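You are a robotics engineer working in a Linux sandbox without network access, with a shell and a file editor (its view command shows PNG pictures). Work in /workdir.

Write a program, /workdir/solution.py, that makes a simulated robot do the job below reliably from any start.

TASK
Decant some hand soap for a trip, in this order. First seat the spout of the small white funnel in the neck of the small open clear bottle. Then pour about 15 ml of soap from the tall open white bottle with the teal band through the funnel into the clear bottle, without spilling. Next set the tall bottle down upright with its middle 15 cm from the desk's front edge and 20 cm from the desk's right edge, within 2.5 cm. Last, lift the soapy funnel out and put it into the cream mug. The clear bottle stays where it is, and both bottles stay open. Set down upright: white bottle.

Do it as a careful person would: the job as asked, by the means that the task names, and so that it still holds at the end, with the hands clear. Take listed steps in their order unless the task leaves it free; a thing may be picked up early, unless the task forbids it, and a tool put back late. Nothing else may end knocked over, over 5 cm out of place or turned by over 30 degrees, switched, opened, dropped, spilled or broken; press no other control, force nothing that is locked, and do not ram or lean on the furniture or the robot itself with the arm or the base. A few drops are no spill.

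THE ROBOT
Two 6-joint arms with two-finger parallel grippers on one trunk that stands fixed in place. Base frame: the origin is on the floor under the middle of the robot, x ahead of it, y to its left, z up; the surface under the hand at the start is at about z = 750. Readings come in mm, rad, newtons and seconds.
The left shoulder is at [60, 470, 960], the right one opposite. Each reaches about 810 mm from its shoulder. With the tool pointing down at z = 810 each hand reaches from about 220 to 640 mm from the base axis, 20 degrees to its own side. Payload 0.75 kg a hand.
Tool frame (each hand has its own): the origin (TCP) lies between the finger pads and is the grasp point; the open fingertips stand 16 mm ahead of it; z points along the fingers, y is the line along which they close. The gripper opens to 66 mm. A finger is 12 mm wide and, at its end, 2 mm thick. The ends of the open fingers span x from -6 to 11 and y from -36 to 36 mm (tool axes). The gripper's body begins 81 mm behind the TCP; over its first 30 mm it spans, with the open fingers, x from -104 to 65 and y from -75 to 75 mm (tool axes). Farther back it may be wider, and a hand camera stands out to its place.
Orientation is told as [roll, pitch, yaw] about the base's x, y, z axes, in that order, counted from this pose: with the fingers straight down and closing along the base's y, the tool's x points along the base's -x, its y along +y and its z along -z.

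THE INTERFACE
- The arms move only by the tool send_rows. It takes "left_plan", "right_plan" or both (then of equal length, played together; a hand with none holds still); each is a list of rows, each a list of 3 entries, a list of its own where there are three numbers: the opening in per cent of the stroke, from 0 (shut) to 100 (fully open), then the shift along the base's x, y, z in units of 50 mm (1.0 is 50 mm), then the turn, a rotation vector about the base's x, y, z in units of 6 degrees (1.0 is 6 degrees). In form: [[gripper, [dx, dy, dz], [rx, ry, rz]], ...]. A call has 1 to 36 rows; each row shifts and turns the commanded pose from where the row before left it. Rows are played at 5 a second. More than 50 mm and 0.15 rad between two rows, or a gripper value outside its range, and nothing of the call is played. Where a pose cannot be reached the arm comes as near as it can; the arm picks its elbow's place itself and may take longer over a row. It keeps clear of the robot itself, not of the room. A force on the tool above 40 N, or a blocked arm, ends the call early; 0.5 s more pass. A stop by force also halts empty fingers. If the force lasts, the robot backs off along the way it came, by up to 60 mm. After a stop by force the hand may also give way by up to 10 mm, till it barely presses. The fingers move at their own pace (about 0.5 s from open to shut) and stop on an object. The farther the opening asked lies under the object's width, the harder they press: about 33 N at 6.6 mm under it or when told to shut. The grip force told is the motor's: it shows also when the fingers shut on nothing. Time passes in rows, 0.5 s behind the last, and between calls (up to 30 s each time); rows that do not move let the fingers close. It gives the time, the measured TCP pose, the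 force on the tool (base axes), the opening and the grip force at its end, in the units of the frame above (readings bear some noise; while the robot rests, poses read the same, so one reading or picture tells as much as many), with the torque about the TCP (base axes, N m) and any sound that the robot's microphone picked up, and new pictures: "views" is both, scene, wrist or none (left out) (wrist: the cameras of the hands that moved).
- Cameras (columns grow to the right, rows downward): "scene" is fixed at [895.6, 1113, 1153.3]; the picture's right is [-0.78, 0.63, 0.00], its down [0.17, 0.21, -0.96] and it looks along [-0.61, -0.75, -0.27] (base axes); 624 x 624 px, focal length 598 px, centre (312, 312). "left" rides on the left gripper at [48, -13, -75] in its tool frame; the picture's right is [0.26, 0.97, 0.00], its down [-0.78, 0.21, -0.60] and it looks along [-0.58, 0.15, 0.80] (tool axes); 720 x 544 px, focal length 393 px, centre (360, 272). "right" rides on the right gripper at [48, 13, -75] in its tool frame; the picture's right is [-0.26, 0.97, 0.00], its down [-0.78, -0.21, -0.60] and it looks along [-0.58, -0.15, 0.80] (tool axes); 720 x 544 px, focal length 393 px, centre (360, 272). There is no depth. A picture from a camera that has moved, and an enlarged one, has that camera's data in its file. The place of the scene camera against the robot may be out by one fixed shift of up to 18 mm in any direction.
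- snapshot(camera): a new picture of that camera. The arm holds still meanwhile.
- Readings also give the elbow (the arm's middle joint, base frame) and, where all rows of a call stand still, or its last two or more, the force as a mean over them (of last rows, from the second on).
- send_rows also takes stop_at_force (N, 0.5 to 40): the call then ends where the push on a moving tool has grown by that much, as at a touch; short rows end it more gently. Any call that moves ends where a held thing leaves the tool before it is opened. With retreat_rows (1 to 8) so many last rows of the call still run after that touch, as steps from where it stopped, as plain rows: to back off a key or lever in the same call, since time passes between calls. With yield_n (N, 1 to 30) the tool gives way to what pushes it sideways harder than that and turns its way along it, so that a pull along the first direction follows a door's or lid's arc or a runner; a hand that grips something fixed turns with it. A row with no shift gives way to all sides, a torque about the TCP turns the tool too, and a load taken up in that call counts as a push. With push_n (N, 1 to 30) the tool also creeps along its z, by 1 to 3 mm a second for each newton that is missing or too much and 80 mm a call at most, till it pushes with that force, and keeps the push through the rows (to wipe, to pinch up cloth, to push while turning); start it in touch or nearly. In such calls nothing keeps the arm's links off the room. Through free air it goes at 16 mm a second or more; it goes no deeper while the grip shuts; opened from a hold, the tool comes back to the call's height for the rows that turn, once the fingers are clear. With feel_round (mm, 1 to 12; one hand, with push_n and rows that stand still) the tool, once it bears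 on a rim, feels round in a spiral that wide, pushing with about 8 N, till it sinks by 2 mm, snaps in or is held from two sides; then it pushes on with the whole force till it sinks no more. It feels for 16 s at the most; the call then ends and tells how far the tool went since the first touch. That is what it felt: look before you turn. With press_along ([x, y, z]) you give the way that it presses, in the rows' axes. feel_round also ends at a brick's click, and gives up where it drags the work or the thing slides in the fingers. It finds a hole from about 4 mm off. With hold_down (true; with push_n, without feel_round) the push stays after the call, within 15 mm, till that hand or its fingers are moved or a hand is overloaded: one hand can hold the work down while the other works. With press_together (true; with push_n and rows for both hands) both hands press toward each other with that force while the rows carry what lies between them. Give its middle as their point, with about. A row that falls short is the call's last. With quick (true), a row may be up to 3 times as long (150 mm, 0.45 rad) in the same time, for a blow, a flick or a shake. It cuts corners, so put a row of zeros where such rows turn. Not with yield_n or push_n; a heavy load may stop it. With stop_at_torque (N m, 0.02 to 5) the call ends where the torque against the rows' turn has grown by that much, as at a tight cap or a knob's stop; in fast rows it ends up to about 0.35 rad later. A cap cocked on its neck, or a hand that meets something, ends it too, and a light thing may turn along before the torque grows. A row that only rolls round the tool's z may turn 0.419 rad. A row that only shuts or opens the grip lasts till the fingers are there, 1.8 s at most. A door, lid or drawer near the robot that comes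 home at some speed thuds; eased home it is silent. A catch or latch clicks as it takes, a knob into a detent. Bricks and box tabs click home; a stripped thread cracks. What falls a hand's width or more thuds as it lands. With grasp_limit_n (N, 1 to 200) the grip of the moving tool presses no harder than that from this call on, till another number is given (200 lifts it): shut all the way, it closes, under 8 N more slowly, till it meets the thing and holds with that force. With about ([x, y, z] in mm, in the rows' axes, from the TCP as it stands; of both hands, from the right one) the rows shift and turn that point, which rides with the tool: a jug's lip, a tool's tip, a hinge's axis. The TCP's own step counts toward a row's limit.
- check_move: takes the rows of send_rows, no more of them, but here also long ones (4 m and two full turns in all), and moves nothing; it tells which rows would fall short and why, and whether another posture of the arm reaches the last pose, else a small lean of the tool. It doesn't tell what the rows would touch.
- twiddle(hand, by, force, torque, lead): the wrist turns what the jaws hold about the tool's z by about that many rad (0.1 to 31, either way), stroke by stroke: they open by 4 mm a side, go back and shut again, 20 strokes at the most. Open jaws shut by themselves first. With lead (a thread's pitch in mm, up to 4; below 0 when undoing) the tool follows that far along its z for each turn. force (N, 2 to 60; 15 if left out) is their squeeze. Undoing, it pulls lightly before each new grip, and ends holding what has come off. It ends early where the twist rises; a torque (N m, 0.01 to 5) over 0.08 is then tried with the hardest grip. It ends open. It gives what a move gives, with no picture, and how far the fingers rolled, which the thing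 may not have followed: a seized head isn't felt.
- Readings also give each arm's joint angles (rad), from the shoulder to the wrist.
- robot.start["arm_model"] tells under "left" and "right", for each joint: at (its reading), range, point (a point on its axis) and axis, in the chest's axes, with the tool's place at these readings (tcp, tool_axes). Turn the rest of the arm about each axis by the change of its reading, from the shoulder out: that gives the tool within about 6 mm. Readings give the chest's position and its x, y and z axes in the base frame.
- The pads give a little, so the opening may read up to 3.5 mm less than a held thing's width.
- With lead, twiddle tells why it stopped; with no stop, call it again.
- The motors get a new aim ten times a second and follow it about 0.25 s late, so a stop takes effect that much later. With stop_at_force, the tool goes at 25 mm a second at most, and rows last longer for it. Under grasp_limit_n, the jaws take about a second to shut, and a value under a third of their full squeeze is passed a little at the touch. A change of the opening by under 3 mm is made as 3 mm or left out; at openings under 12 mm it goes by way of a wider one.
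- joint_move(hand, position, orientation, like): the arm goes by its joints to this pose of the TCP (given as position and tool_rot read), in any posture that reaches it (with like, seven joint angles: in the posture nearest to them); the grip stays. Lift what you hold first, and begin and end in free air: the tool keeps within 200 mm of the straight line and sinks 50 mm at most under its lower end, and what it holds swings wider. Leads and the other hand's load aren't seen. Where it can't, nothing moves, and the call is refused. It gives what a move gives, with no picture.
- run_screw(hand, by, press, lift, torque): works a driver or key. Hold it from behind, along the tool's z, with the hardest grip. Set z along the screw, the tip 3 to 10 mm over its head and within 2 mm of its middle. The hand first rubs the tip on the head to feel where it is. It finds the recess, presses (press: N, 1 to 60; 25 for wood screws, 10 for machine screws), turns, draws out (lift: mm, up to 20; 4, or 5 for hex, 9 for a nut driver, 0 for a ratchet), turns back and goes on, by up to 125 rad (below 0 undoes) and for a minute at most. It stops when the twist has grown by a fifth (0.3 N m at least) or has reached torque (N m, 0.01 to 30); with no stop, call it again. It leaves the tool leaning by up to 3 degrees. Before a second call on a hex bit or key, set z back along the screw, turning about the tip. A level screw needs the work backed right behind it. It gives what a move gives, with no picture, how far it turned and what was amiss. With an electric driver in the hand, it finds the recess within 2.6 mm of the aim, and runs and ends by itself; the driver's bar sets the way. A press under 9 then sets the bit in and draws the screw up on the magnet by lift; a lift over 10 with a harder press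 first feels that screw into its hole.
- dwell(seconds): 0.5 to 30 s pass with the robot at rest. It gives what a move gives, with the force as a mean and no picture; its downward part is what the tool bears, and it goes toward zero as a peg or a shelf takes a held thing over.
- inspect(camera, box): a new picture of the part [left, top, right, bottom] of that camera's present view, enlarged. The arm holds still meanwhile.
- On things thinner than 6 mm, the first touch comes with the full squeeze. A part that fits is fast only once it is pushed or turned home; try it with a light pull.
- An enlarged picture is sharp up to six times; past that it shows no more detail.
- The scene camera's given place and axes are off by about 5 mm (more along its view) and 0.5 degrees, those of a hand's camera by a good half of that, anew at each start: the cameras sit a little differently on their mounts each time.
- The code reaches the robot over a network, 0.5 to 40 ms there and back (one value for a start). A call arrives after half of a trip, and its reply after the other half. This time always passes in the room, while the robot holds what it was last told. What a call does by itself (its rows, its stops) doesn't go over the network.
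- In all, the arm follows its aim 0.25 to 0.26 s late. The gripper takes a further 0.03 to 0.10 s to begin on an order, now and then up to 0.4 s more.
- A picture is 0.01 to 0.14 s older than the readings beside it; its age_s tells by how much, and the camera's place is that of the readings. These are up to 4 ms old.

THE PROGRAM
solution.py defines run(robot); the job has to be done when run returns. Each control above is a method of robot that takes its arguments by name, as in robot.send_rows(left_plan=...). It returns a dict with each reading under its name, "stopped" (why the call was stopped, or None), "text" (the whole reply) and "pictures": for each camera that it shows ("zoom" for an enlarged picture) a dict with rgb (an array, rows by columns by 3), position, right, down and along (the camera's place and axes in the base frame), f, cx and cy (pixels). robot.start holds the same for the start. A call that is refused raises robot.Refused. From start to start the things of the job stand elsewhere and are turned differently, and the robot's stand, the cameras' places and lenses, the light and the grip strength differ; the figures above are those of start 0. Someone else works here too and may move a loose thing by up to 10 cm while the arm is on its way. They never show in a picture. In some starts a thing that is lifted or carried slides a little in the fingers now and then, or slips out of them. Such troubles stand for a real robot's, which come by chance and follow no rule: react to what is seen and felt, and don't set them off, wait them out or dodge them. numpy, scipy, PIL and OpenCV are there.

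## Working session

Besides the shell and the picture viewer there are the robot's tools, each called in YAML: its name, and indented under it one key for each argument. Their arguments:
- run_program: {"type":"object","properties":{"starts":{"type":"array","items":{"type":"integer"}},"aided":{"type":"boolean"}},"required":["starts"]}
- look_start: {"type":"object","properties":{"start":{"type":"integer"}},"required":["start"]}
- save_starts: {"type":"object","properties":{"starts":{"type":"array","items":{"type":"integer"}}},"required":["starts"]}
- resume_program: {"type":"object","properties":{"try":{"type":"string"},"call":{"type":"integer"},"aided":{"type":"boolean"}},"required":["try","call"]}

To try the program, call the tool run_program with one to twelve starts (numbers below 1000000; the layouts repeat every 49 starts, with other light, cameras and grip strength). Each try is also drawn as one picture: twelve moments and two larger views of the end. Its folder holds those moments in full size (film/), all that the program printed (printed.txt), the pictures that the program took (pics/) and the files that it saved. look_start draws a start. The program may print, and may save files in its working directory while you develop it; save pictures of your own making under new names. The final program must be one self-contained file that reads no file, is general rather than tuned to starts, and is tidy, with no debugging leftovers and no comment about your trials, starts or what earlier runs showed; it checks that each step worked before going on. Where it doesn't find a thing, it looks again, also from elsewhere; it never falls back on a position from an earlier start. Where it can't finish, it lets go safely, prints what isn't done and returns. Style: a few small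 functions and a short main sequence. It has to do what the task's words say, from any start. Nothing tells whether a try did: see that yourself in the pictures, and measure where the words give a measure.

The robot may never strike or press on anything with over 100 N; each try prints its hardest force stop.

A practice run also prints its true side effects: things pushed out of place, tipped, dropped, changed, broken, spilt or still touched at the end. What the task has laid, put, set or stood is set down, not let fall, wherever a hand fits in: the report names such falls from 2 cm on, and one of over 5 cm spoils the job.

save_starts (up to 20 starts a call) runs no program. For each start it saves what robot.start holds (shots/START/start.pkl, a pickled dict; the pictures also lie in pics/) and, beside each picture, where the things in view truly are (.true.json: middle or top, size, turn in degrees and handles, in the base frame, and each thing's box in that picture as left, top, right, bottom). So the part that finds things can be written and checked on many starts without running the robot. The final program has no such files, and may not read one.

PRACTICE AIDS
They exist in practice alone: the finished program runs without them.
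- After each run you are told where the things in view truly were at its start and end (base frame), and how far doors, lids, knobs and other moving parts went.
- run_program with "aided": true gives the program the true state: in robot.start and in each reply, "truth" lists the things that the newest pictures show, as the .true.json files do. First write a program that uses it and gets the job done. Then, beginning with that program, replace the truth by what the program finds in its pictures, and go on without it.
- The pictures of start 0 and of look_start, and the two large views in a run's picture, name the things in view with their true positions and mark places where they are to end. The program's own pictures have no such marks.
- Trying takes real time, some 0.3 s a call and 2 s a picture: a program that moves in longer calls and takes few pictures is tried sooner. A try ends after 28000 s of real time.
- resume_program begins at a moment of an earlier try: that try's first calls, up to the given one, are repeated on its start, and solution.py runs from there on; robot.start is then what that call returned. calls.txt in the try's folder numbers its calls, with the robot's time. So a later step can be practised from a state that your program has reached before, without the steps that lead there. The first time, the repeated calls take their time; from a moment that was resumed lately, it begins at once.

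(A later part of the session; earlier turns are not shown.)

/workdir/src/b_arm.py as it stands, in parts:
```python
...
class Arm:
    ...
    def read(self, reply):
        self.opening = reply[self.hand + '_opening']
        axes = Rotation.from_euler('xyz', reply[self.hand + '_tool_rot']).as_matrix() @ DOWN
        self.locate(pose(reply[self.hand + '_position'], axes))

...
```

View /workdir/runs/059_start170/film.png

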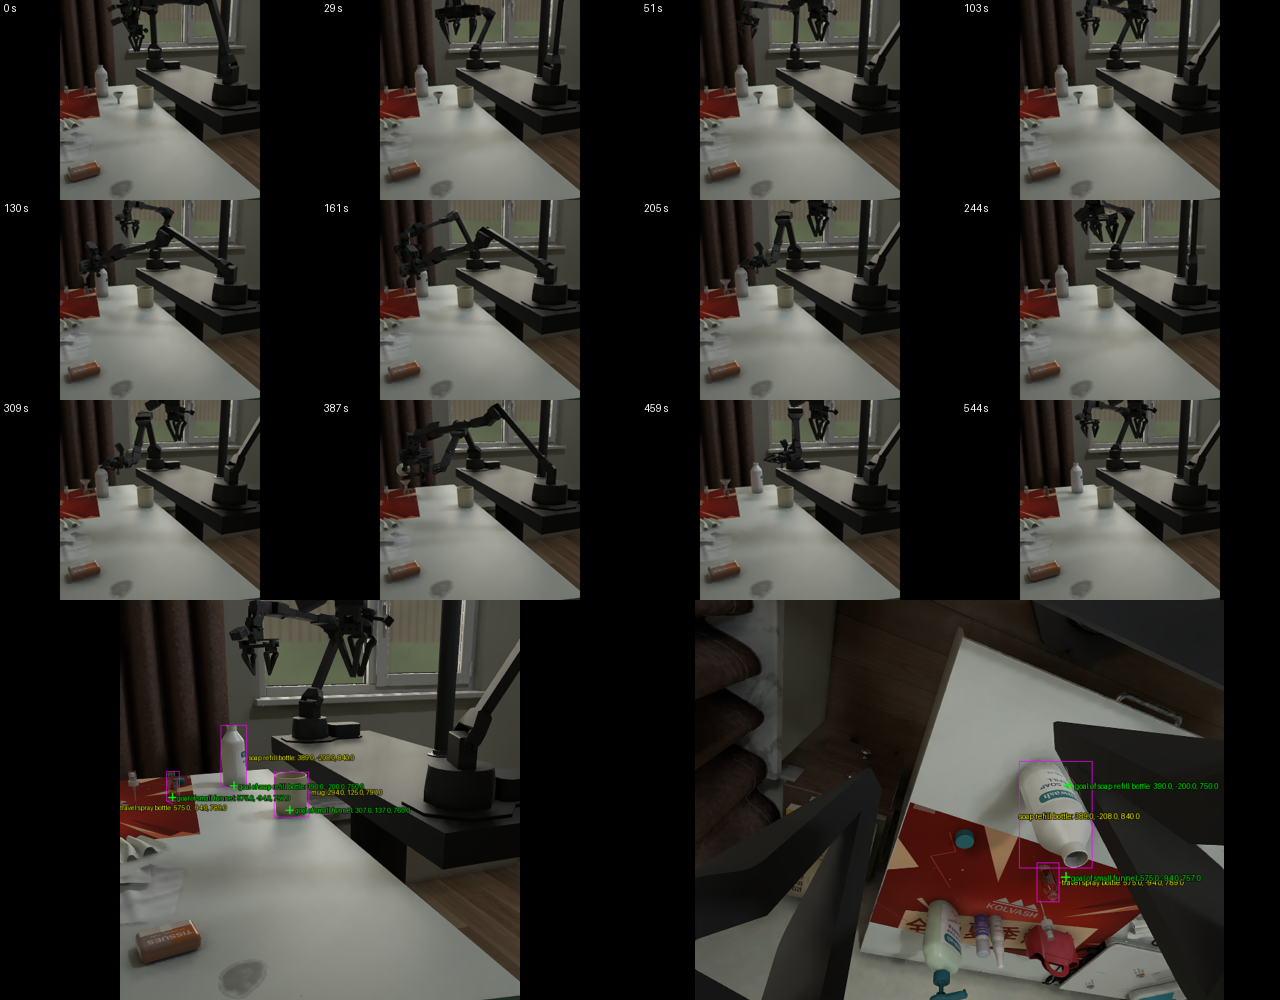

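```bash
cd /workdir; ls runs/059_start170/pics | head -8; ls runs/059_start170/pics | wc -l; sed -n '1,3p;200,262p' runs/059_start170/calls.txt | cut -c1-170
```

```text
000_left.json
000_left.png
000_right.json
000_right.png
000_scene.json
000_scene.png
010_left.json
010_left.png
280
1 0.8 s send_rows
2 1.9 s send_rows
3 2.7 s send_rows
200 337.7 s inspect
201 337.8 s inspect
202 341.8 s send_rows
203 341.8 s inspect
204 341.9 s inspect
205 345.9 s send_rows
206 345.9 s inspect
207 346.0 s inspect
208 350.1 s send_rows
209 350.1 s inspect
210 350.1 s inspect
211 354.2 s send_rows
212 354.2 s inspect
213 354.3 s inspect
214 358.3 s send_rows
215 358.4 s inspect
216 358.4 s inspect
217 362.5 s send_rows
218 362.6 s inspect
219 362.6 s inspect
220 366.7 s send_rows
221 366.7 s inspect
222 366.7 s inspect
223 370.8 s send_rows
224 370.8 s inspect
225 370.9 s inspect
226 374.9 s send_rows
227 375.0 s inspect
228 375.0 s inspect
229 379.1 s send_rows
230 379.1 s inspect
231 379.2 s inspect
232 383.2 s send_rows
233 383.2 s inspect
234 383.3 s inspect
235 387.4 s send_rows
236 387.4 s inspect
237 387.4 s inspect
238 391.5 s send_rows
239 391.5 s inspect
240 391.6 s inspect
241 395.6 s send_rows
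242 395.6 s inspect
243 395.7 s inspect
244 403.5 s send_rows
245 403.6 s inspect
246 403.6 s inspect
247 411.5 s send_rows
248 411.5 s inspect
249 411.5 s inspect
250 419.4 s send_rows
251 419.4 s inspect
252 419.5 s inspect
253 427.3 s send_rows
254 427.3 s inspect
255 427.4 s inspect
256 435.2 s send_rows
257 435.2 s inspect
258 439.0 s send_rows
259 443.6 s send_rows
260 447.0 s send_rows
261 447.0 s inspect
262 448.0 s send_rows
```

```bash
cd /workdir; cat > dev/chk.py <<'E'
# montage per batch: last view of the soap level, and the last look into the mug
import sys,glob,os,re,numpy as np
from PIL import Image,ImageDraw
runs=sorted(glob.glob('/workdir/runs/%s_*'%sys.argv[1])); W=210
out=Image.new('RGB',(W*6,(300+W)*((len(runs)+5)//6)))
for k,r in enumerate(runs):
    c=[l.split() for l in open(r+'/calls.txt')]; c=[(int(a[0]),float(a[1]),a[3]) for a in c if a[0].isdigit()]
    dips=[i for i in range(1,len(c)-1) if c[i][2]=='send_rows' and c[i+1][2]=='inspect' and c[i-1][2]=='inspect' and c[i-2][2]=='inspect' and 7.0<c[i][1]-c[i-1][1]<8.3]
    pics=sorted(glob.glob(r+'/pics/*.png'))
    x,y=k%6*W,k//6*(300+W)
    if dips:
        p=[p for p in pics if os.path.basename(p).startswith('%03d_'%c[dips[-1]+1][0])][0]
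        im=Image.open(p).convert('RGB'); im.thumbnail((W,300)); out.paste(im,(x,y))
    im=Image.open(pics[-1]).convert('RGB'); im.thumbnail((W,W)); out.paste(im,(x,y+300))
    ImageDraw.Draw(out).text((x+3,y+3),r[-8:],fill=(255,255,0))
out.save('/workdir/dev/m.png')
E
python3 dev/chk.py 059
```

```text
Traceback (most recent call last):
  File "/workdir/dev/chk.py", line 12, in <module>
    p=[p for p in pics if os.path.basename(p).startswith('%03d_'%c[dips[-1]+1][0])][0]
      ~~~~~~~~~~~~~~~~~~~~~~~~~~~~~~~~~~~~~~~~~~~~~~~~~~~~~~~~~~~~~~~~~~~~~~~~~~~~~^^^
IndexError: list index out of range
```

View /workdir/dev/m.png

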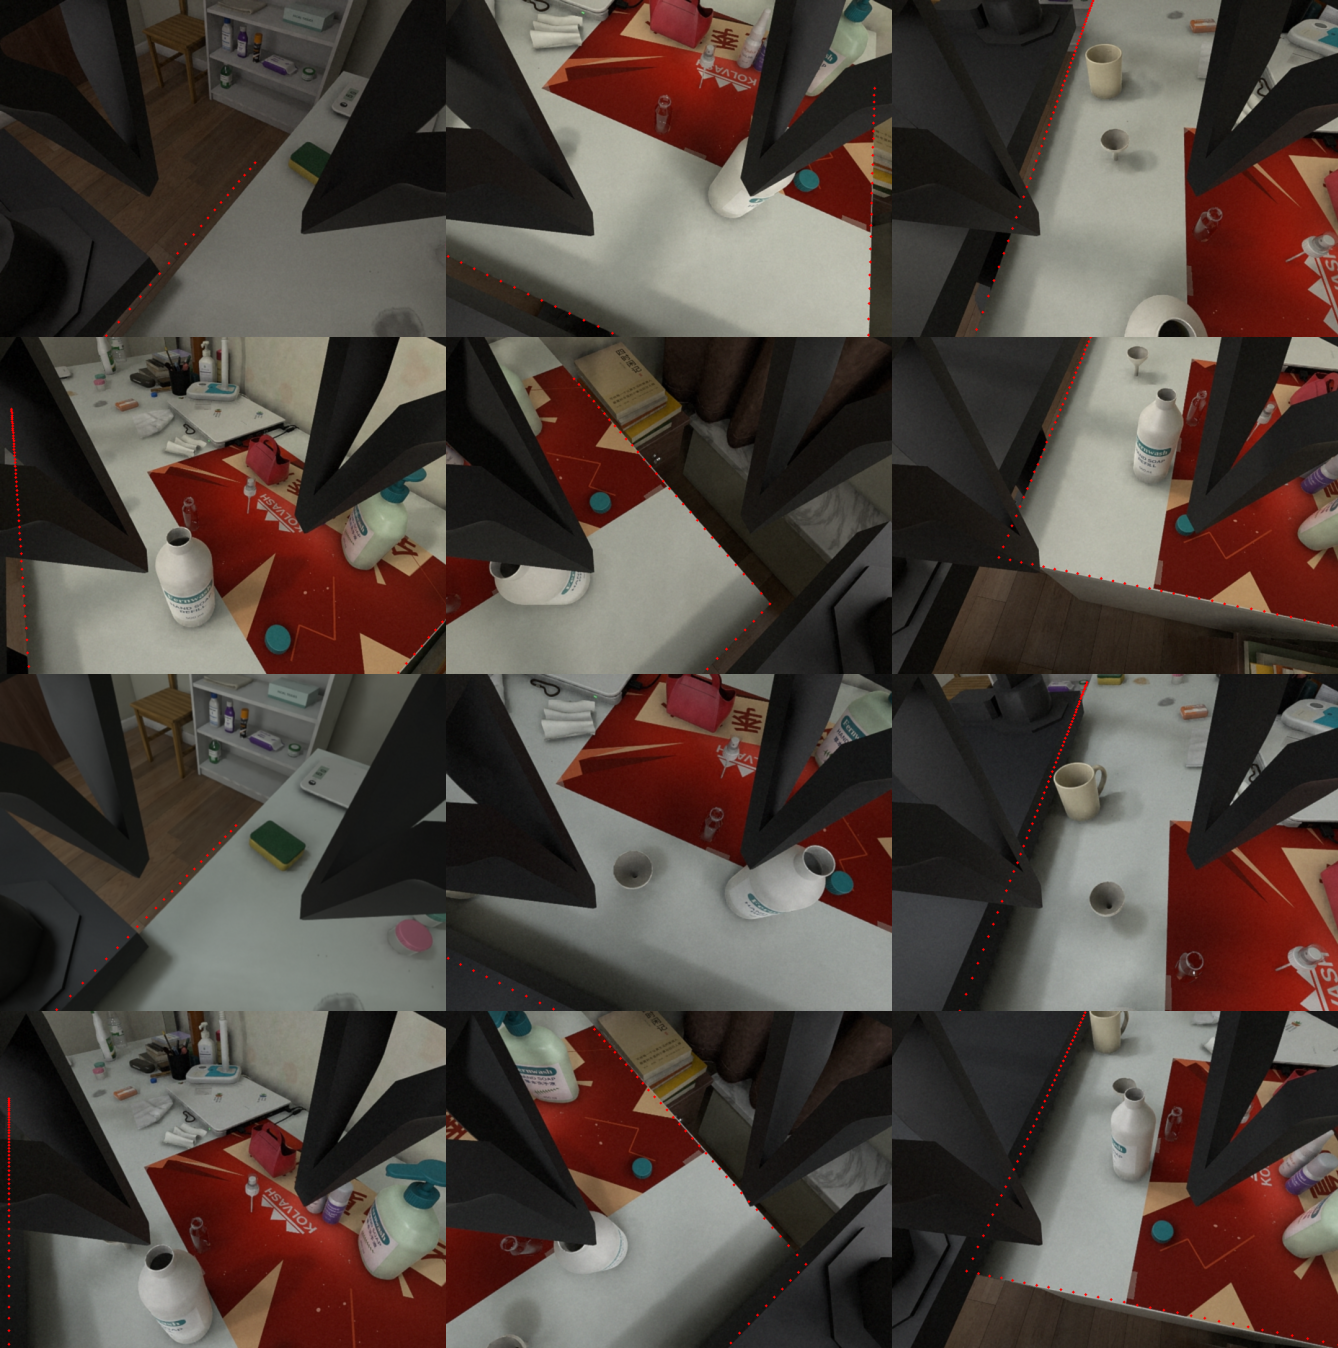

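```bash
cd /workdir; ls runs/059_start170/pics | grep png | tail -75 | tr '\n' ' '; echo; tail -5 runs/059_start170/calls.txt; ls runs/059_start159/pics | grep png | tail -50 | tr '\n' ' '
```

```text
196_zoom.png 198_zoom.png 202_zoom.png 209_zoom.png 212_zoom.png 213_zoom.png 217_zoom.png 221_zoom.png 222_zoom.png 223_zoom.png 226_zoom.png 227_zoom.png 228_zoom.png 230_zoom.png 231_zoom.png 233_zoom.png 234_zoom.png 237_zoom.png 238_zoom.png 240_zoom.png 241_zoom.png 243_zoom.png 244_zoom.png 246_zoom.png 247_zoom.png 249_zoom.png 250_zoom.png 253_zoom.png 254_zoom.png 256_zoom.png 257_zoom.png 259_zoom.png 260_zoom.png 262_zoom.png 263_zoom.png 265_zoom.png 266_zoom.png 269_zoom.png 270_zoom.png 272_zoom.png 273_zoom.png 275_zoom.png 276_zoom.png 278_zoom.png 279_zoom.png 282_zoom.png 283_zoom.png 285_zoom.png 286_zoom.png 288_zoom.png 289_zoom.png 292_zoom.png 296_zoom.png 307_zoom.png 311_zoom.png 313_zoom.png 315_zoom.png 317_zoom.png 324_zoom.png 332_zoom.png 334_zoom.png 336_zoom.png 338_zoom.png 340_zoom.png 342_zoom.png 344_zoom.png 347_zoom.png 351_zoom.png 352_zoom.png 356_zoom.png 357_zoom.png 362_zoom.png 363_zoom.png 374_zoom.png 375_zoom.png 
335 539.0 s send_rows
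336 539.0 s inspect
337 539.3 s inspect
338 542.9 s send_rows
339 544.3 s send_rows
346_zoom.png 347_zoom.png 349_zoom.png 350_zoom.png 352_zoom.png 353_zoom.png 356_zoom.png 357_zoom.png 359_zoom.png 360_zoom.png 362_zoom.png 363_zoom.png 365_zoom.png 366_zoom.png 368_zoom.png 369_zoom.png 371_zoom.png 372_zoom.png 375_zoom.png 376_zoom.png 378_zoom.png 379_zoom.png 381_zoom.png 382_zoom.png 384_zoom.png 385_zoom.png 388_zoom.png 392_zoom.png 404_zoom.png 409_zoom.png 411_zoom.png 413_zoom.png 415_zoom.png 417_zoom.png 429_zoom.png 431_zoom.png 434_zoom.png 436_zoom.png 438_zoom.png 440_zoom.png 442_zoom.png 445_zoom.png 449_zoom.png 450_zoom.png 453_zoom.png 454_zoom.png 457_zoom.png 458_zoom.png 474_zoom.png 475_zoom.png 
```

```bash
cd /workdir; python3 - <<'E'
s=open('dev/chk.py').read()
s=s.replace("""        p=[p for p in pics if os.path.basename(p).startswith('%03d_'%c[dips[-1]+1][0])][0]
""","""        shots=[i for i in range(len(c)) if c[i][2] in('inspect','snapshot')]; assert len(shots)==len(pics)-3
        p=pics[3+shots.index(dips[-1]+1)]
""")
open('dev/chk.py','w').write(s)
E
python3 dev/chk.py 059 && echo ok
```

```text
ok
```

View /workdir/dev/m.png

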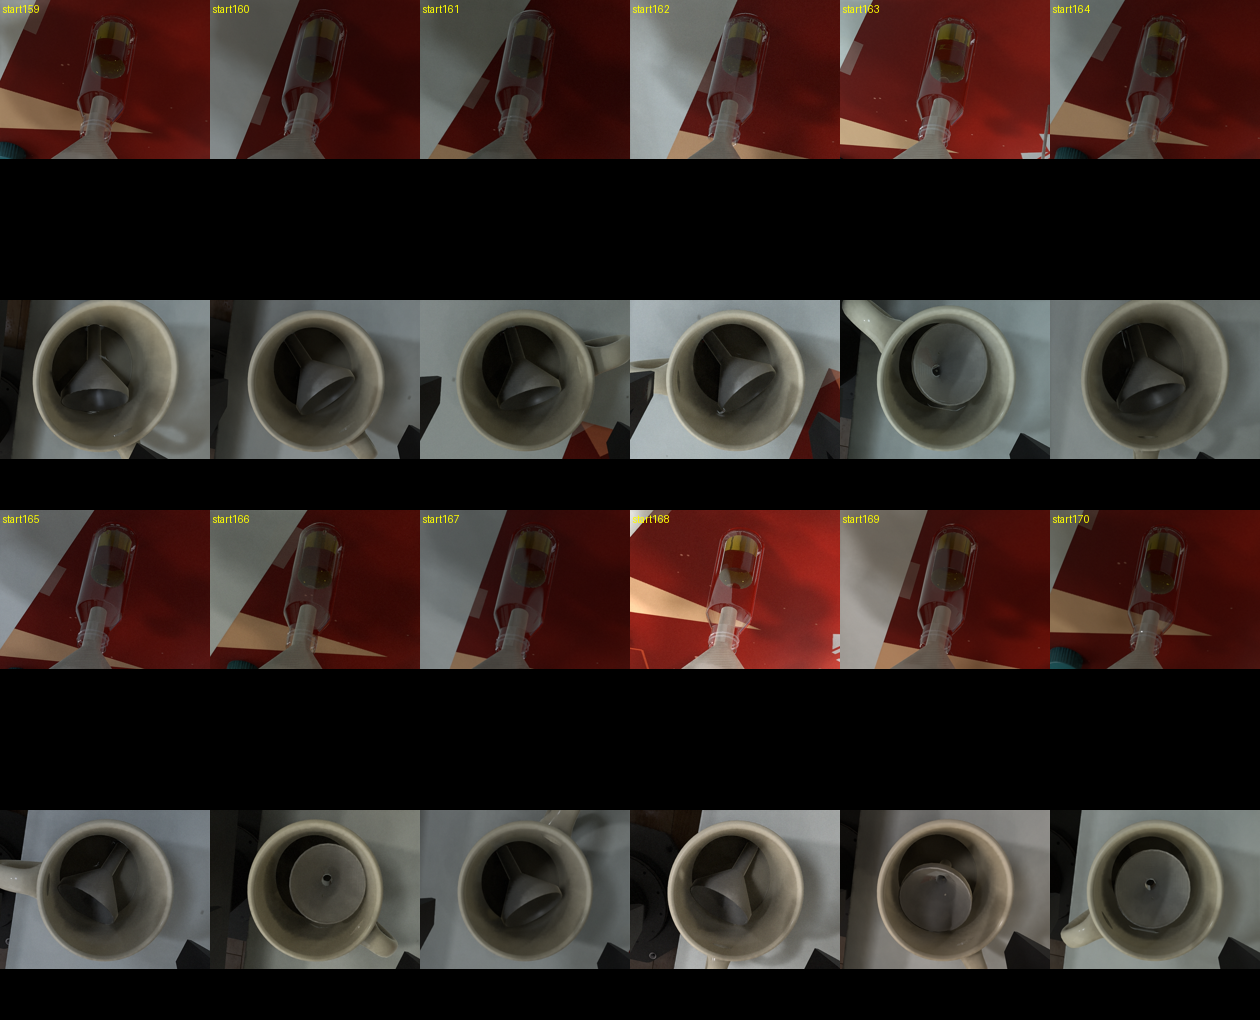

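run_program:
  starts: [171,172,173,174,175,176,177,178,179,180,181,182]

```text
start 171: the program ran to its end; ended at 451 s after 308 calls; force stops 0; side effects: none; picture: runs/060_start171/film.png
truly, at the start (base frame, mm): small funnel middle [379.0, 20.0, 779.0], turned -39.0 degrees; travel spray bottle middle [498.0, -59.0, 789.0], turned 121.0 degrees; soap refill bottle middle [401.0, -210.0, 840.0], turned -80.0 degrees; desk front top [320.0, 180.0, 750.0], turned -90.0 degrees; mug middle [412.0, 268.0, 797.0], turned -161.0 degrees; clear sprayer hood middle [620.0, -99.0, 836.0], turned -90.0 degrees; sprayer button middle [620.0, -99.0, 837.0], slid to -0.0 (shut 0.0, open 4.0); refill cap middle [500.0, -330.0, 759.0], turned -90.0 degrees; sprayer top middle [620.0, -99.0, 790.0], turned -90.0 degrees
truly, at the end (base frame, mm): small funnel middle [423.0, 275.0, 774.0], turned 52.0 degrees; travel spray bottle middle [498.0, -59.0, 789.0], turned 121.0 degrees; soap refill bottle middle [342.0, -252.0, 840.0], turned -76.0 degrees; desk front top [320.0, 180.0, 750.0], turned -90.0 degrees; mug middle [412.0, 268.0, 797.0], turned -161.0 degrees; refill cap middle [500.0, -330.0, 759.0], turned -90.0 degrees
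truly, parts that move: sprayer button slides from 0 (shut) to 4 (open) mm: -0 at the start, -0 to -0 on the way, -0 at the end; hand soap pump slides from 0 (shut) to 13 (open) mm: -0 at the start, -0 to -0 on the way, -0 at the end; right desk drawer slides from 0 (shut) to 350 (open) mm: 0 at the start, 0 to 0 on the way, 0 at the end; laptop lid turns from 0 (shut) to 135 (open) degrees: -0 at the start, -0 to -0 on the way, -0 at the end
done, 15 ml poured

start 172: the program ran to its end; ended at 405 s after 254 calls; force stops 0; side effects: none; picture: runs/060_start172/film.png
truly, at the start (base frame, mm): small funnel middle [434.0, -4.0, 779.0], turned -69.0 degrees; travel spray bottle middle [568.0, -5.0, 789.0], turned 56.0 degrees; soap refill bottle middle [472.0, -160.0, 840.0], turned 164.0 degrees; desk front top [370.0, 230.0, 750.0], turned -90.0 degrees; mug middle [322.0, 143.0, 797.0], turned -104.0 degrees; refill cap middle [550.0, -280.0, 759.0], turned -90.0 degrees; clear sprayer hood middle [670.0, -49.0, 836.0], turned -90.0 degrees; sprayer button middle [670.0, -49.0, 837.0], slid to -0.0 (shut 0.0, open 4.0); sprayer top middle [670.0, -49.0, 790.0], turned -90.0 degrees
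truly, at the end (base frame, mm): small funnel middle [318.0, 164.0, 775.0], turned 20.0 degrees; travel spray bottle middle [568.0, -5.0, 789.0], turned 56.0 degrees; soap refill bottle middle [385.0, -198.0, 840.0], turned 163.0 degrees; desk front top [370.0, 230.0, 750.0], turned -90.0 degrees; mug middle [319.0, 144.0, 797.0], turned -104.0 degrees
truly, parts that move: sprayer button slides from 0 (shut) to 4 (open) mm: -0 at the start, -0 to -0 on the way, -0 at the end; right desk drawer slides from 0 (shut) to 350 (open) mm: 0 at the start, 0 to 0 on the way, 0 at the end; hand soap pump slides from 0 (shut) to 13 (open) mm: -0 at the start, -0 to -0 on the way, -0 at the end
done, 15 ml poured

start 173: the program ran to its end; ended at 441 s after 303 calls; force stops 0; side effects: none; picture: runs/060_start173/film.png
truly, at the start (base frame, mm): small funnel middle [377.0, 76.0, 779.0], turned -83.0 degrees; travel spray bottle middle [490.0, 13.0, 789.0], turned 70.0 degrees; soap refill bottle middle [416.0, -120.0, 840.0], turned 23.0 degrees; desk front top [320.0, 280.0, 750.0], turned -90.0 degrees; mug middle [313.0, 330.0, 797.0], turned 134.0 degrees; refill cap middle [500.0, -230.0, 759.0], turned -90.0 degrees; clear sprayer hood middle [620.0, 1.0, 836.0], turned -90.0 degrees; sprayer button middle [620.0, 1.0, 837.0], slid to -0.0 (shut 0.0, open 4.0); sprayer top middle [620.0, 1.0, 790.0], turned -90.0 degrees; crumpled tissue middle [622.0, 319.0, 757.0], its own corners [[555.0, 332.0, 760.0], [608.0, 255.0, 758.0], [688.0, 299.0, 756.0], [653.0, 386.0, 755.0]], 74% lying open; hand soap pump middle [726.0, -186.0, 937.0], slid to -0.0 (shut 0.0, open 13.0); hand soap bottle collar middle [734.0, -193.0, 836.0],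 turned -132.0 degrees
truly, at the end (base frame, mm): small funnel middle [320.0, 320.0, 775.0], turned 6.0 degrees; travel spray bottle middle [490.0, 12.0, 789.0], turned 69.0 degrees; soap refill bottle middle [342.0, -151.0, 840.0], turned 31.0 degrees; desk front top [320.0, 280.0, 750.0], turned -90.0 degrees; mug middle [312.0, 330.0, 797.0], turned 132.0 degrees; refill cap middle [500.0, -230.0, 759.0], turned -90.0 degrees
truly, parts that move: sprayer button slides from 0 (shut) to 4 (open) mm: -0 at the start, -0 to -0 on the way, -0 at the end; hand soap pump slides from 0 (shut) to 13 (open) mm: -0 at the start, -0 to -0 on the way, -0 at the end; right desk drawer slides from 0 (shut) to 350 (open) mm: 0 at the start, 0 to 0 on the way, 0 at the end
done, 16 ml poured

start 174: the program ran to its end; ended at 403 s after 253 calls; force stops 0; side effects: none; picture: runs/060_start174/film.png
truly, at the start (base frame, mm): small funnel middle [335.0, -36.0, 779.0], turned 27.0 degrees; travel spray bottle middle [449.0, -113.0, 789.0], turned 101.0 degrees; soap refill bottle middle [377.0, -203.0, 840.0], turned -71.0 degrees; desk front top [270.0, 180.0, 750.0], turned -90.0 degrees; mug middle [258.0, 208.0, 797.0], turned 49.0 degrees; refill cap middle [450.0, -330.0, 759.0], turned -90.0 degrees; hand soap pump middle [676.0, -286.0, 937.0], slid to -0.0 (shut 0.0, open 13.0); clear sprayer hood middle [570.0, -99.0, 836.0], turned -90.0 degrees; sprayer button middle [570.0, -99.0, 837.0], slid to -0.0 (shut 0.0, open 4.0); hand soap bottle collar middle [684.0, -293.0, 836.0], turned -132.0 degrees; sprayer top middle [570.0, -99.0, 790.0], turned -90.0 degrees; hand soap bottle middle [684.0, -293.0, 828.0], turned -132.0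 degrees; round cap middle [683.0, -199.0, 829.0], turned -82.0 degrees; pointed cap middle [677.0, -165.0, 841.0], turned -90.0 degrees
truly, at the end (base frame, mm): small funnel middle [248.0, 204.0, 786.0], turned 96.0 degrees; travel spray bottle middle [449.0, -113.0, 789.0], turned 102.0 degrees; soap refill bottle middle [291.0, -254.0, 840.0], turned -72.0 degrees; desk front top [270.0, 180.0, 750.0], turned -90.0 degrees; mug middle [258.0, 208.0, 797.0], turned 49.0 degrees; refill cap middle [450.0, -330.0, 759.0], turned -90.0 degrees
truly, parts that move: hand soap pump slides from 0 (shut) to 13 (open) mm: -0 at the start, -0 to -0 on the way, -0 at the end; sprayer button slides from 0 (shut) to 4 (open) mm: -0 at the start, -0 to -0 on the way, -0 at the end
done, 14 ml poured

start 175: the program ran to its end; ended at 418 s after 270 calls; force stops 0; side effects: none; picture: runs/060_start175/film.png
truly, at the start (base frame, mm): small funnel middle [440.0, 105.0, 779.0], turned 44.0 degrees; travel spray bottle middle [541.0, -33.0, 789.0], turned -101.0 degrees; soap refill bottle middle [442.0, -144.0, 840.0], turned 131.0 degrees; desk front top [370.0, 230.0, 750.0], turned -90.0 degrees; mug middle [433.0, 332.0, 797.0], turned 8.0 degrees; refill cap middle [550.0, -280.0, 759.0], turned -90.0 degrees; clear sprayer hood middle [670.0, -49.0, 836.0], turned -90.0 degrees; sprayer button middle [670.0, -49.0, 837.0], slid to -0.0 (shut 0.0, open 4.0); sprayer top middle [670.0, -49.0, 790.0], turned -90.0 degrees
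truly, at the end (base frame, mm): small funnel middle [411.0, 334.0, 775.0], turned -34.0 degrees; travel spray bottle middle [545.0, -41.0, 789.0], turned -102.0 degrees; soap refill bottle middle [386.0, -199.0, 840.0], turned 137.0 degrees; desk front top [370.0, 230.0, 750.0], turned -90.0 degrees; mug middle [433.0, 332.0, 797.0], turned 8.0 degrees
truly, parts that move: sprayer button slides from 0 (shut) to 4 (open) mm: -0 at the start, -0 to -0 on the way, -0 at the end; right desk drawer slides from 0 (shut) to 350 (open) mm: 0 at the start, 0 to 0 on the way, 0 at the end; hand soap pump slides from 0 (shut) to 13 (open) mm: -0 at the start, -0 to -0 on the way, -0 at the end
done, 15 ml poured

start 176: the program ran to its end; ended at 591 s after 467 calls; force stops 0; side effects: none; picture: runs/060_start176/film.png
truly, at the start (base frame, mm): small funnel middle [254.0, 88.0, 779.0], turned -161.0 degrees; travel spray bottle middle [437.0, -95.0, 789.0], turned -133.0 degrees; soap refill bottle middle [363.0, -198.0, 840.0], turned 167.0 degrees; desk front top [270.0, 180.0, 750.0], turned -90.0 degrees; mug middle [322.0, 255.0, 797.0], turned -36.0 degrees; clear sprayer hood middle [570.0, -99.0, 836.0], turned -90.0 degrees; sprayer button middle [570.0, -99.0, 837.0], slid to -0.0 (shut 0.0, open 4.0); sprayer top middle [570.0, -99.0, 790.0], turned -90.0 degrees; refill cap middle [450.0, -330.0, 759.0], turned -90.0 degrees; hand soap pump middle [676.0, -286.0, 937.0], slid to -0.0 (shut 0.0, open 13.0); pointed cap middle [677.0, -165.0, 841.0], turned -90.0 degrees; round cap middle [683.0, -199.0, 829.0], turned -82.0 degrees; hand soap bottle collar middle [684.0, -293.0, 836.0], turned -132.0 degrees; saline bottle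 middle [677.0, -165.0, 787.0], turned -90.0 degrees; cooling lotion bottle middle [683.0, -199.0, 788.0], turned -82.0 degrees; hand soap bottle middle [684.0, -293.0, 828.0], turned -132.0 degrees
truly, at the end (base frame, mm): small funnel middle [302.0, 272.0, 775.0], turned -117.0 degrees; travel spray bottle middle [439.0, -96.0, 789.0], turned -133.0 degrees; soap refill bottle middle [293.0, -253.0, 840.0], turned 163.0 degrees; desk front top [270.0, 180.0, 750.0], turned -90.0 degrees; mug middle [319.0, 257.0, 797.0], turned -35.0 degrees; refill cap middle [450.0, -330.0, 759.0], turned -90.0 degrees
truly, parts that move: sprayer button slides from 0 (shut) to 4 (open) mm: -0 at the start, -0 to -0 on the way, -0 at the end; hand soap pump slides from 0 (shut) to 13 (open) mm: -0 at the start, -0 to -0 on the way, -0 at the end
done, 15 ml poured

start 177: the program ran to its end; ended at 415 s after 277 calls; force stops 0; side effects: none; picture: runs/060_start177/film.png
truly, at the start (base frame, mm): small funnel middle [444.0, 21.0, 779.0], turned 150.0 degrees; travel spray bottle middle [492.0, -61.0, 789.0], turned -12.0 degrees; soap refill bottle middle [407.0, -139.0, 840.0], turned 4.0 degrees; desk front top [320.0, 230.0, 750.0], turned -90.0 degrees; mug middle [249.0, 153.0, 797.0], turned 72.0 degrees; refill cap middle [500.0, -280.0, 759.0], turned -90.0 degrees; clear sprayer hood middle [620.0, -49.0, 836.0], turned -90.0 degrees; sprayer button middle [620.0, -49.0, 837.0], slid to -0.0 (shut 0.0, open 4.0); sprayer top middle [620.0, -50.0, 790.0], turned -90.0 degrees; crumpled tissue middle [622.0, 269.0, 757.0], its own corners [[555.0, 282.0, 760.0], [608.0, 205.0, 758.0], [688.0, 249.0, 756.0], [653.0, 336.0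, 755.0]], 74% lying open; hand soap pump middle [726.0, -236.0, 937.0], slid to -0.0 (shut 0.0, open 13.0)
truly, at the end (base frame, mm): small funnel middle [238.0, 139.0, 775.0], turned -153.0 degrees; travel spray bottle middle [492.0, -61.0, 789.0], turned -12.0 degrees; soap refill bottle middle [337.0, -207.0, 840.0], turned 9.0 degrees; desk front top [320.0, 230.0, 750.0], turned -90.0 degrees; mug middle [249.0, 152.0, 797.0], turned 71.0 degrees; refill cap middle [500.0, -280.0, 759.0], turned -90.0 degrees
truly, parts that move: sprayer button slides from 0 (shut) to 4 (open) mm: -0 at the start, -0 to -0 on the way, -0 at the end; hand soap pump slides from 0 (shut) to 13 (open) mm: -0 at the start, -0 to -0 on the way, -0 at the end; right desk drawer slides from 0 (shut) to 350 (open) mm: 0 at the start, 0 to 0 on the way, 0 at the end
done, 15 ml poured

start 178: the program ran to its end; ended at 482 s after 354 calls; force stops 0; side effects: none; picture: runs/060_start178/film.png
truly, at the start (base frame, mm): small funnel middle [422.0, 51.0, 779.0], turned -108.0 degrees; travel spray bottle middle [491.0, -45.0, 789.0], turned -154.0 degrees; soap refill bottle middle [392.0, -144.0, 840.0], turned 1.0 degrees; desk front top [320.0, 230.0, 750.0], turned -90.0 degrees; mug middle [291.0, 226.0, 797.0], turned 171.0 degrees; refill cap middle [500.0, -280.0, 759.0], turned -90.0 degrees; clear sprayer hood middle [620.0, -49.0, 836.0], turned -90.0 degrees; sprayer button middle [620.0, -49.0, 837.0], slid to -0.0 (shut 0.0, open 4.0); sprayer top middle [620.0, -49.0, 790.0], turned -90.0 degrees; right desk drawer middle [390.0, -53.0, 649.0], slid to 0.0 (shut 0.0, open 350.0); hand soap pump middle [726.0, -236.0, 937.0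], slid to -0.0 (shut 0.0, open 13.0); crumpled tissue middle [622.0, 269.0, 757.0], its own corners [[555.0, 282.0, 760.0], [608.0, 205.0, 758.0], [688.0, 249.0, 756.0], [653.0, 336.0, 755.0]], 74% lying open; hand soap bottle collar middle [734.0, -243.0, 836.0], turned -132.0 degrees; pointed cap middle [727.0, -115.0, 841.0], turned -90.0 degrees
truly, at the end (base frame, mm): small funnel middle [307.0, 228.0, 775.0], turned -146.0 degrees; travel spray bottle middle [491.0, -45.0, 789.0], turned -156.0 degrees; soap refill bottle middle [338.0, -206.0, 840.0], turned 4.0 degrees; desk front top [320.0, 230.0, 750.0], turned -90.0 degrees; mug middle [291.0, 226.0, 797.0], turned 171.0 degrees; refill cap middle [500.0, -280.0, 759.0], turned -90.0 degrees
truly, parts that move: sprayer button slides from 0 (shut) to 4 (open) mm: -0 at the start, -0 to -0 on the way, -0 at the end; right desk drawer slides from 0 (shut) to 350 (open) mm: 0 at the start, 0 to 0 on the way, 0 at the end; hand soap pump slides from 0 (shut) to 13 (open) mm: -0 at the start, -0 to -0 on the way, -0 at the end
done, 14 ml poured

start 179: the program ran to its end; ended at 2061 s after 863 calls; force stops 0; side effects: none; picture: runs/060_start179/film.png
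truly, at the start (base frame, mm): small funnel middle [470.0, 69.0, 779.0], turned -3.0 degrees; travel spray bottle middle [572.0, -88.0, 789.0], turned -35.0 degrees; soap refill bottle middle [475.0, -152.0, 840.0], turned -28.0 degrees; desk front top [370.0, 230.0, 750.0], turned -90.0 degrees; mug middle [379.0, 230.0, 797.0], turned 26.0 degrees
truly, at the end (base frame, mm): small funnel middle [358.0, 223.0, 774.0], turned -84.0 degrees; travel spray bottle middle [571.0, -88.0, 789.0], turned -36.0 degrees; soap refill bottle middle [388.0, -206.0, 840.0], turned -27.0 degrees; desk front top [370.0, 230.0, 750.0], turned -90.0 degrees; mug middle [379.0, 230.0, 797.0], turned 27.0 degrees
truly, parts that move: right desk drawer slides from 0 (shut) to 350 (open) mm: 0 at the start, 0 to 0 on the way, 0 at the end; sprayer button slides from 0 (shut) to 4 (open) mm: -0 at the start, -0 to -0 on the way, -0 at the end; hand soap pump slides from 0 (shut) to 13 (open) mm: -0 at the start, -0 to -0 on the way, -0 at the end
seat_funnel: cannot find the funnel
seat_funnel: cannot find the funnel
seat_funnel: cannot find the funnel
seat_funnel: cannot find the funnel
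seat_funnel: cannot find the funnel
seat_funnel: cannot find the funnel
pour: stopped in row 7 (right hand): the held thing left the tool; the commanded pose is now the measured one
done, 15 ml poured

start 180: the program ran to its end; ended at 773 s after 539 calls; force stops 0; side effects: none; picture: runs/060_start180/film.png
truly, at the start (base frame, mm): small funnel middle [334.0, 50.0, 779.0], turned 63.0 degrees; travel spray bottle middle [491.0, -13.0, 789.0], turned -133.0 degrees; soap refill bottle middle [425.0, -144.0, 840.0], turned -166.0 degrees; desk front top [320.0, 230.0, 750.0], turned -90.0 degrees; mug middle [368.0, 266.0, 797.0], turned 18.0 degrees; refill cap middle [500.0, -280.0, 759.0], turned -90.0 degrees; clear sprayer hood middle [620.0, -49.0, 836.0], turned -90.0 degrees; sprayer button middle [620.0, -49.0, 837.0], slid to -0.0 (shut 0.0, open 4.0); sprayer top middle [620.0, -49.0, 790.0], turned -90.0 degrees; hand soap pump middle [726.0, -236.0, 937.0], slid to -0.0 (shut 0.0, open 13.0); crumpled tissue middle [622.0, 269.0, 757.0], its own corners [[555.0, 282.0, 760.0], [608.0, 205.0, 758.0], [688.0, 249.0, 756.0], [653.0, 336.0, 755.0]], 74% lying open
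truly, at the end (base frame, mm): small funnel middle [344.0, 260.0, 775.0], turned 23.0 degrees; travel spray bottle middle [491.0, -12.0, 789.0], turned -138.0 degrees; soap refill bottle middle [347.0, -200.0, 840.0], turned -166.0 degrees; desk front top [320.0, 230.0, 750.0], turned -90.0 degrees; mug middle [366.0, 263.0, 797.0], turned 18.0 degrees; refill cap middle [500.0, -280.0, 759.0], turned -90.0 degrees
truly, parts that move: sprayer button slides from 0 (shut) to 4 (open) mm: -0 at the start, -0 to -0 on the way, -0 at the end; hand soap pump slides from 0 (shut) to 13 (open) mm: -0 at the start, -0 to -0 on the way, -0 at the end; right desk drawer slides from 0 (shut) to 350 (open) mm: 0 at the start, 0 to 0 on the way, 0 at the end
seat_funnel: the funnel is not where it was
seat_funnel: the spout does not go into the neck
done, 15 ml poured

start 181: the program ran to its end; ended at 411 s after 259 calls; force stops 0; side effects: none; picture: runs/060_start181/film.png
truly, at the start (base frame, mm): small funnel middle [274.0, 142.0, 779.0], turned 56.0 degrees; travel spray bottle middle [453.0, -12.0, 789.0], turned -127.0 degrees; soap refill bottle middle [378.0, -99.0, 840.0], turned 141.0 degrees; desk front top [270.0, 280.0, 750.0], turned -90.0 degrees; mug middle [311.0, 249.0, 797.0], turned -178.0 degrees; clear sprayer hood middle [570.0, 1.0, 836.0], turned -90.0 degrees; sprayer button middle [570.0, 1.0, 837.0], slid to -0.0 (shut 0.0, open 4.0); sprayer top middle [570.0, 0.0, 790.0], turned -90.0 degrees; refill cap middle [450.0, -230.0, 759.0], turned -90.0 degrees; crumpled tissue middle [572.0, 319.0, 757.0], its own corners [[505.0, 332.0, 760.0], [558.0, 255.0, 758.0], [638.0, 299.0, 756.0], [603.0, 386.0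, 755.0]], 74% lying open; hand soap pump middle [676.0, -186.0, 937.0], slid to -0.0 (shut 0.0, open 13.0); pointed cap middle [676.0, -65.0, 841.0], turned -90.0 degrees
truly, at the end (base frame, mm): small funnel middle [325.0, 254.0, 775.0], turned -111.0 degrees; travel spray bottle middle [453.0, -11.0, 789.0], turned -127.0 degrees; soap refill bottle middle [286.0, -155.0, 840.0], turned 154.0 degrees; desk front top [270.0, 280.0, 750.0], turned -90.0 degrees; mug middle [311.0, 249.0, 797.0], turned -178.0 degrees; refill cap middle [450.0, -230.0, 759.0], turned -90.0 degrees
truly, parts that move: sprayer button slides from 0 (shut) to 4 (open) mm: -0 at the start, -0 to -0 on the way, -0 at the end; hand soap pump slides from 0 (shut) to 13 (open) mm: -0 at the start, -0 to -0 on the way, -0 at the end
done, 14 ml poured

start 182: the program ran to its end; ended at 402 s after 268 calls; force stops 0; side effects: none; picture: runs/060_start182/film.png
truly, at the start (base frame, mm): small funnel middle [385.0, 45.0, 779.0], turned 104.0 degrees; travel spray bottle middle [523.0, -46.0, 789.0], turned -49.0 degrees; soap refill bottle middle [422.0, -100.0, 840.0], turned -2.0 degrees; desk front top [320.0, 280.0, 750.0], turned -90.0 degrees; mug middle [326.0, 320.0, 797.0], turned -103.0 degrees; refill cap middle [500.0, -230.0, 759.0], turned -90.0 degrees; clear sprayer hood middle [620.0, 1.0, 836.0], turned -90.0 degrees; sprayer button middle [620.0, 1.0, 837.0], slid to -0.0 (shut 0.0, open 4.0); sprayer top middle [620.0, 1.0, 790.0], turned -90.0 degrees; hand soap pump middle [726.0, -186.0, 937.0], slid to -0.0 (shut 0.0, open 13.0); hand soap bottle collar middle [734.0, -193.0, 836.0], turned -132.0 degrees; pointed cap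 middle [727.0, -65.0, 841.0], turned -90.0 degrees; round cap middle [733.0, -99.0, 829.0], turned -82.0 degrees
truly, at the end (base frame, mm): small funnel middle [323.0, 340.0, 775.0], turned 71.0 degrees; travel spray bottle middle [524.0, -47.0, 789.0], turned -49.0 degrees; soap refill bottle middle [338.0, -150.0, 840.0], turned 5.0 degrees; mug middle [323.0, 318.0, 797.0], turned -102.0 degrees; refill cap middle [500.0, -230.0, 759.0], turned -90.0 degrees
truly, parts that move: sprayer button slides from 0 (shut) to 4 (open) mm: -0 at the start, -0 to -0 on the way, -0 at the end; hand soap pump slides from 0 (shut) to 13 (open) mm: -0 at the start, -0 to -0 on the way, -0 at the end; right desk drawer slides from 0 (shut) to 350 (open) mm: 0 at the start, 0 to 0 on the way, 0 at the end
done, 15 ml poured
```

View /workdir/runs/060_start179/film.png

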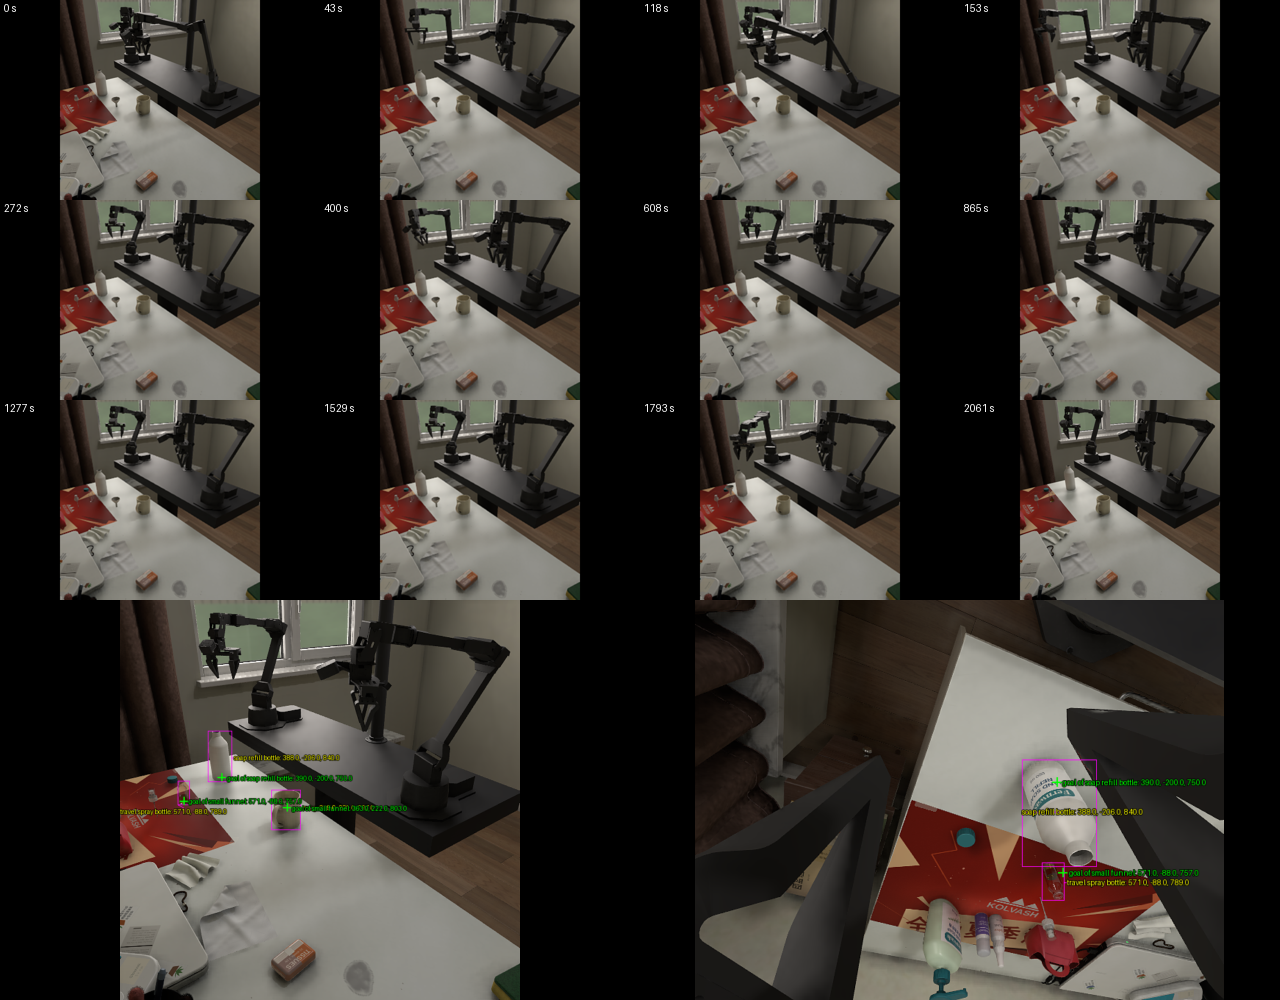

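```bash
cd /workdir; python3 - <<'E'
import glob,os
from PIL import Image,ImageDraw
p=sorted(glob.glob('runs/060_start179/pics/*.png'))[3:]
print([os.path.basename(x)[:-4] for x in p[:60]])
out=Image.new('RGB',(4*360,4*272))
for k,x in enumerate(p[:16]):
    im=Image.open(x).convert('RGB').resize((360,272)); ImageDraw.Draw(im).text((3,3),os.path.basename(x),fill=(255,255,0)); out.paste(im,(k%4*360,k//4*272))
out.save('dev/m.png')
E
cat dev/t3.py; cat dev/debug.py; cat dev/mk.sh dev/rs.sh
```

```text
['010_left', '012_left', '015_left', '017_left', '020_left', '022_left', '025_right', '027_right', '030_right', '032_right', '035_right', '037_right', '040_left', '052_left', '055_left', '057_left', '060_left', '062_left', '065_left', '067_right', '070_right', '072_right', '074_right', '077_right', '079_right', '089_left', '091_left', '093_left', '095_left', '098_left', '100_left', '102_right', '104_right', '107_right', '109_right', '111_right', '114_right', '125_left', '128_left', '130_left', '132_left', '134_left', '137_left', '139_right', '141_right', '143_right', '145_right', '148_right', '150_right', '159_left', '161_left', '163_left', '166_left', '168_left', '170_left', '172_right', '174_right', '176_right', '179_right', '181_right']
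__name__="x"; import sys; exec(open("/workdir/dev/sim2.py").read())
import pickle
def state(run,c):
    start,states=pickle.load(open(f'/workdir/runs/{run}/states.pkl','rb')); d,arms=pickle.loads(states[c])
    room=setup(int(run.split('start')[1])%49); S={s.name:s for s in(FUNNEL,CLEAR,TALL,MUG)}
    for k in('places','origins'): d[k]={S[n]:v for n,v in d[k].items()}
    vars(room).update(d)
    for a,v in zip(room.arms,arms): vars(a).update(v); a.holds=a.holds and S[a.holds]
    return room,sorted(states)
import pickle,time as _time
np.set_printoptions(precision=1,suppress=True,linewidth=200)
LOG=[]; TRUTH={}; CALLS=[0]
def note(*a):
    def f(v):
        if isinstance(v,np.ndarray) and v.shape==(4,4): return f'{v[:3,3]} ax{(100*v[:2,2])}' + (' z%.2f'%v[2,2] if v[2,2]<.9 else '')
        return f'{v:.2f}' if isinstance(v,(float,np.floating)) else str(v)
    if ROOM and a[0] in ('DONE','neck','TROUBLE','plan pour','plan mug','funnel grip','mark'): STATES[CALLS[0]]=pickle.dumps(state(ROOM[0]))
    NOTES.write(f'{CALLS[0]:3d} '+' '.join(map(f,a))+'\n'); NOTES.flush()
NOTES=open('notes.txt','w')
NAMES={'small funnel':'funnel','travel spray bottle':'clear','soap refill bottle':'tall','mug':'mug'}
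class Spy:
    def __init__(self,robot): self.r=robot; self.start=robot.start; self.Refused=robot.Refused; self.last=None
    def __getattr__(self,n):
        def call(**k):
            r=getattr(self.r,n)(**k); CALLS[0]+=1
            if r.get('stopped'): note('STOPPED',r['stopped'])
            if 'left_position' in r: self.reply=r
            for t in r.get('truth') or []:
                if t['name'] in NAMES:
                    v=(t['centre'],t.get('tilt'))
                    if TRUTH.get(t['name'])!=v: note('      true',NAMES[t['name']],*v)
                    TRUTH[t['name']]=v
            return r
        return call
_View=View
class View(_View):
    def __init__(self,picture,arm):
        super().__init__(picture,arm)
        if picture is not arm.robot.start['pictures'][arm.hand]:
            LOG.append(dict(call=CALLS[0],hand=arm.hand,q=self.q,opening=self.opening,offset=arm.offset,shift=arm.shift,mount=arm.mount,holds=arm.holds and arm.holds.name,held=arm.held,pic=dict(picture,rgb=cv2.imencode('.png',picture['rgb'])[1])))
_run=run
PLAYS=[]
_Arm=Arm
class Arm(_Arm):
    def play(self,aims,rest=0,**o):
        q0=self.q
        try: super().play(aims,rest,**o)
        finally: PLAYS.append(dict(call=CALLS[0],hand=self.hand,t=self.robot.reply['time_s'],aim=self.aim,q0=q0,q=self.q,slack=self.slack,n=len(aims),rest=rest,force=self.robot.reply[self.hand+'_ft_force'],j=np.array(self.robot.reply[self.hand+'_joint angles'])[JOINTS]+self.offset,opening=self.opening))
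ROOM=[]; STATES={}
def state(room):
    d={k:v for k,v in vars(room).items() if k not in('robot','arms','left','right','places','origins')}
    for k in('places','origins'): d[k]={s.name:v for s,v in getattr(room,k).items()}
    return d,[{k:(v and v.name if k=='holds' else v) for k,v in vars(a).items() if k not in('robot','other')} for a in room.arms]
_Room=Room
class Room(_Room):
    def __init__(self,robot): super().__init__(robot); ROOM[:]=[self]
def dump(robot):
    pickle.dump(PLAYS,open('plays.pkl','wb')); pickle.dump((robot.start,STATES),open('states.pkl','wb')); pickle.dump(LOG,open('log.pkl','wb'))
def restore(robot,run,call):
    start,states=pickle.load(open(f'/workdir/runs/{run}/states.pkl','rb')); spy=Spy(robot); spy.start=start; CALLS[0]=call
    room=Room(spy); d,arms=pickle.loads(states[call]); S={s.name:s for s in(FUNNEL,CLEAR,TALL,MUG)}
    for k in('places','origins'): d[k]={S[n]:v for n,v in d[k].items()}
    vars(room).update(d)
    for a,v in zip(room.arms,arms): vars(a).update(v); a.holds=a.holds and S[a.holds]
    return room
def run(robot):
    try: _run(Spy(robot))
    finally: dump(robot)
#!/bin/sh
cd /workdir; cat src/[a-f]_*.py $1 dev/debug.py > solution.py; python3 -m pyflakes solution.py 2>/dev/null; python3 -c "import solution"
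#!/bin/sh
# rs.sh RUN CALL 'python statements using room'
cd /workdir; sh dev/mk.sh $4; cat >> solution.py <<EOF
def run(robot):
    room=restore(robot,'$1',$2)
    try:
        $3
    finally: dump(room.robot)
EOF
```

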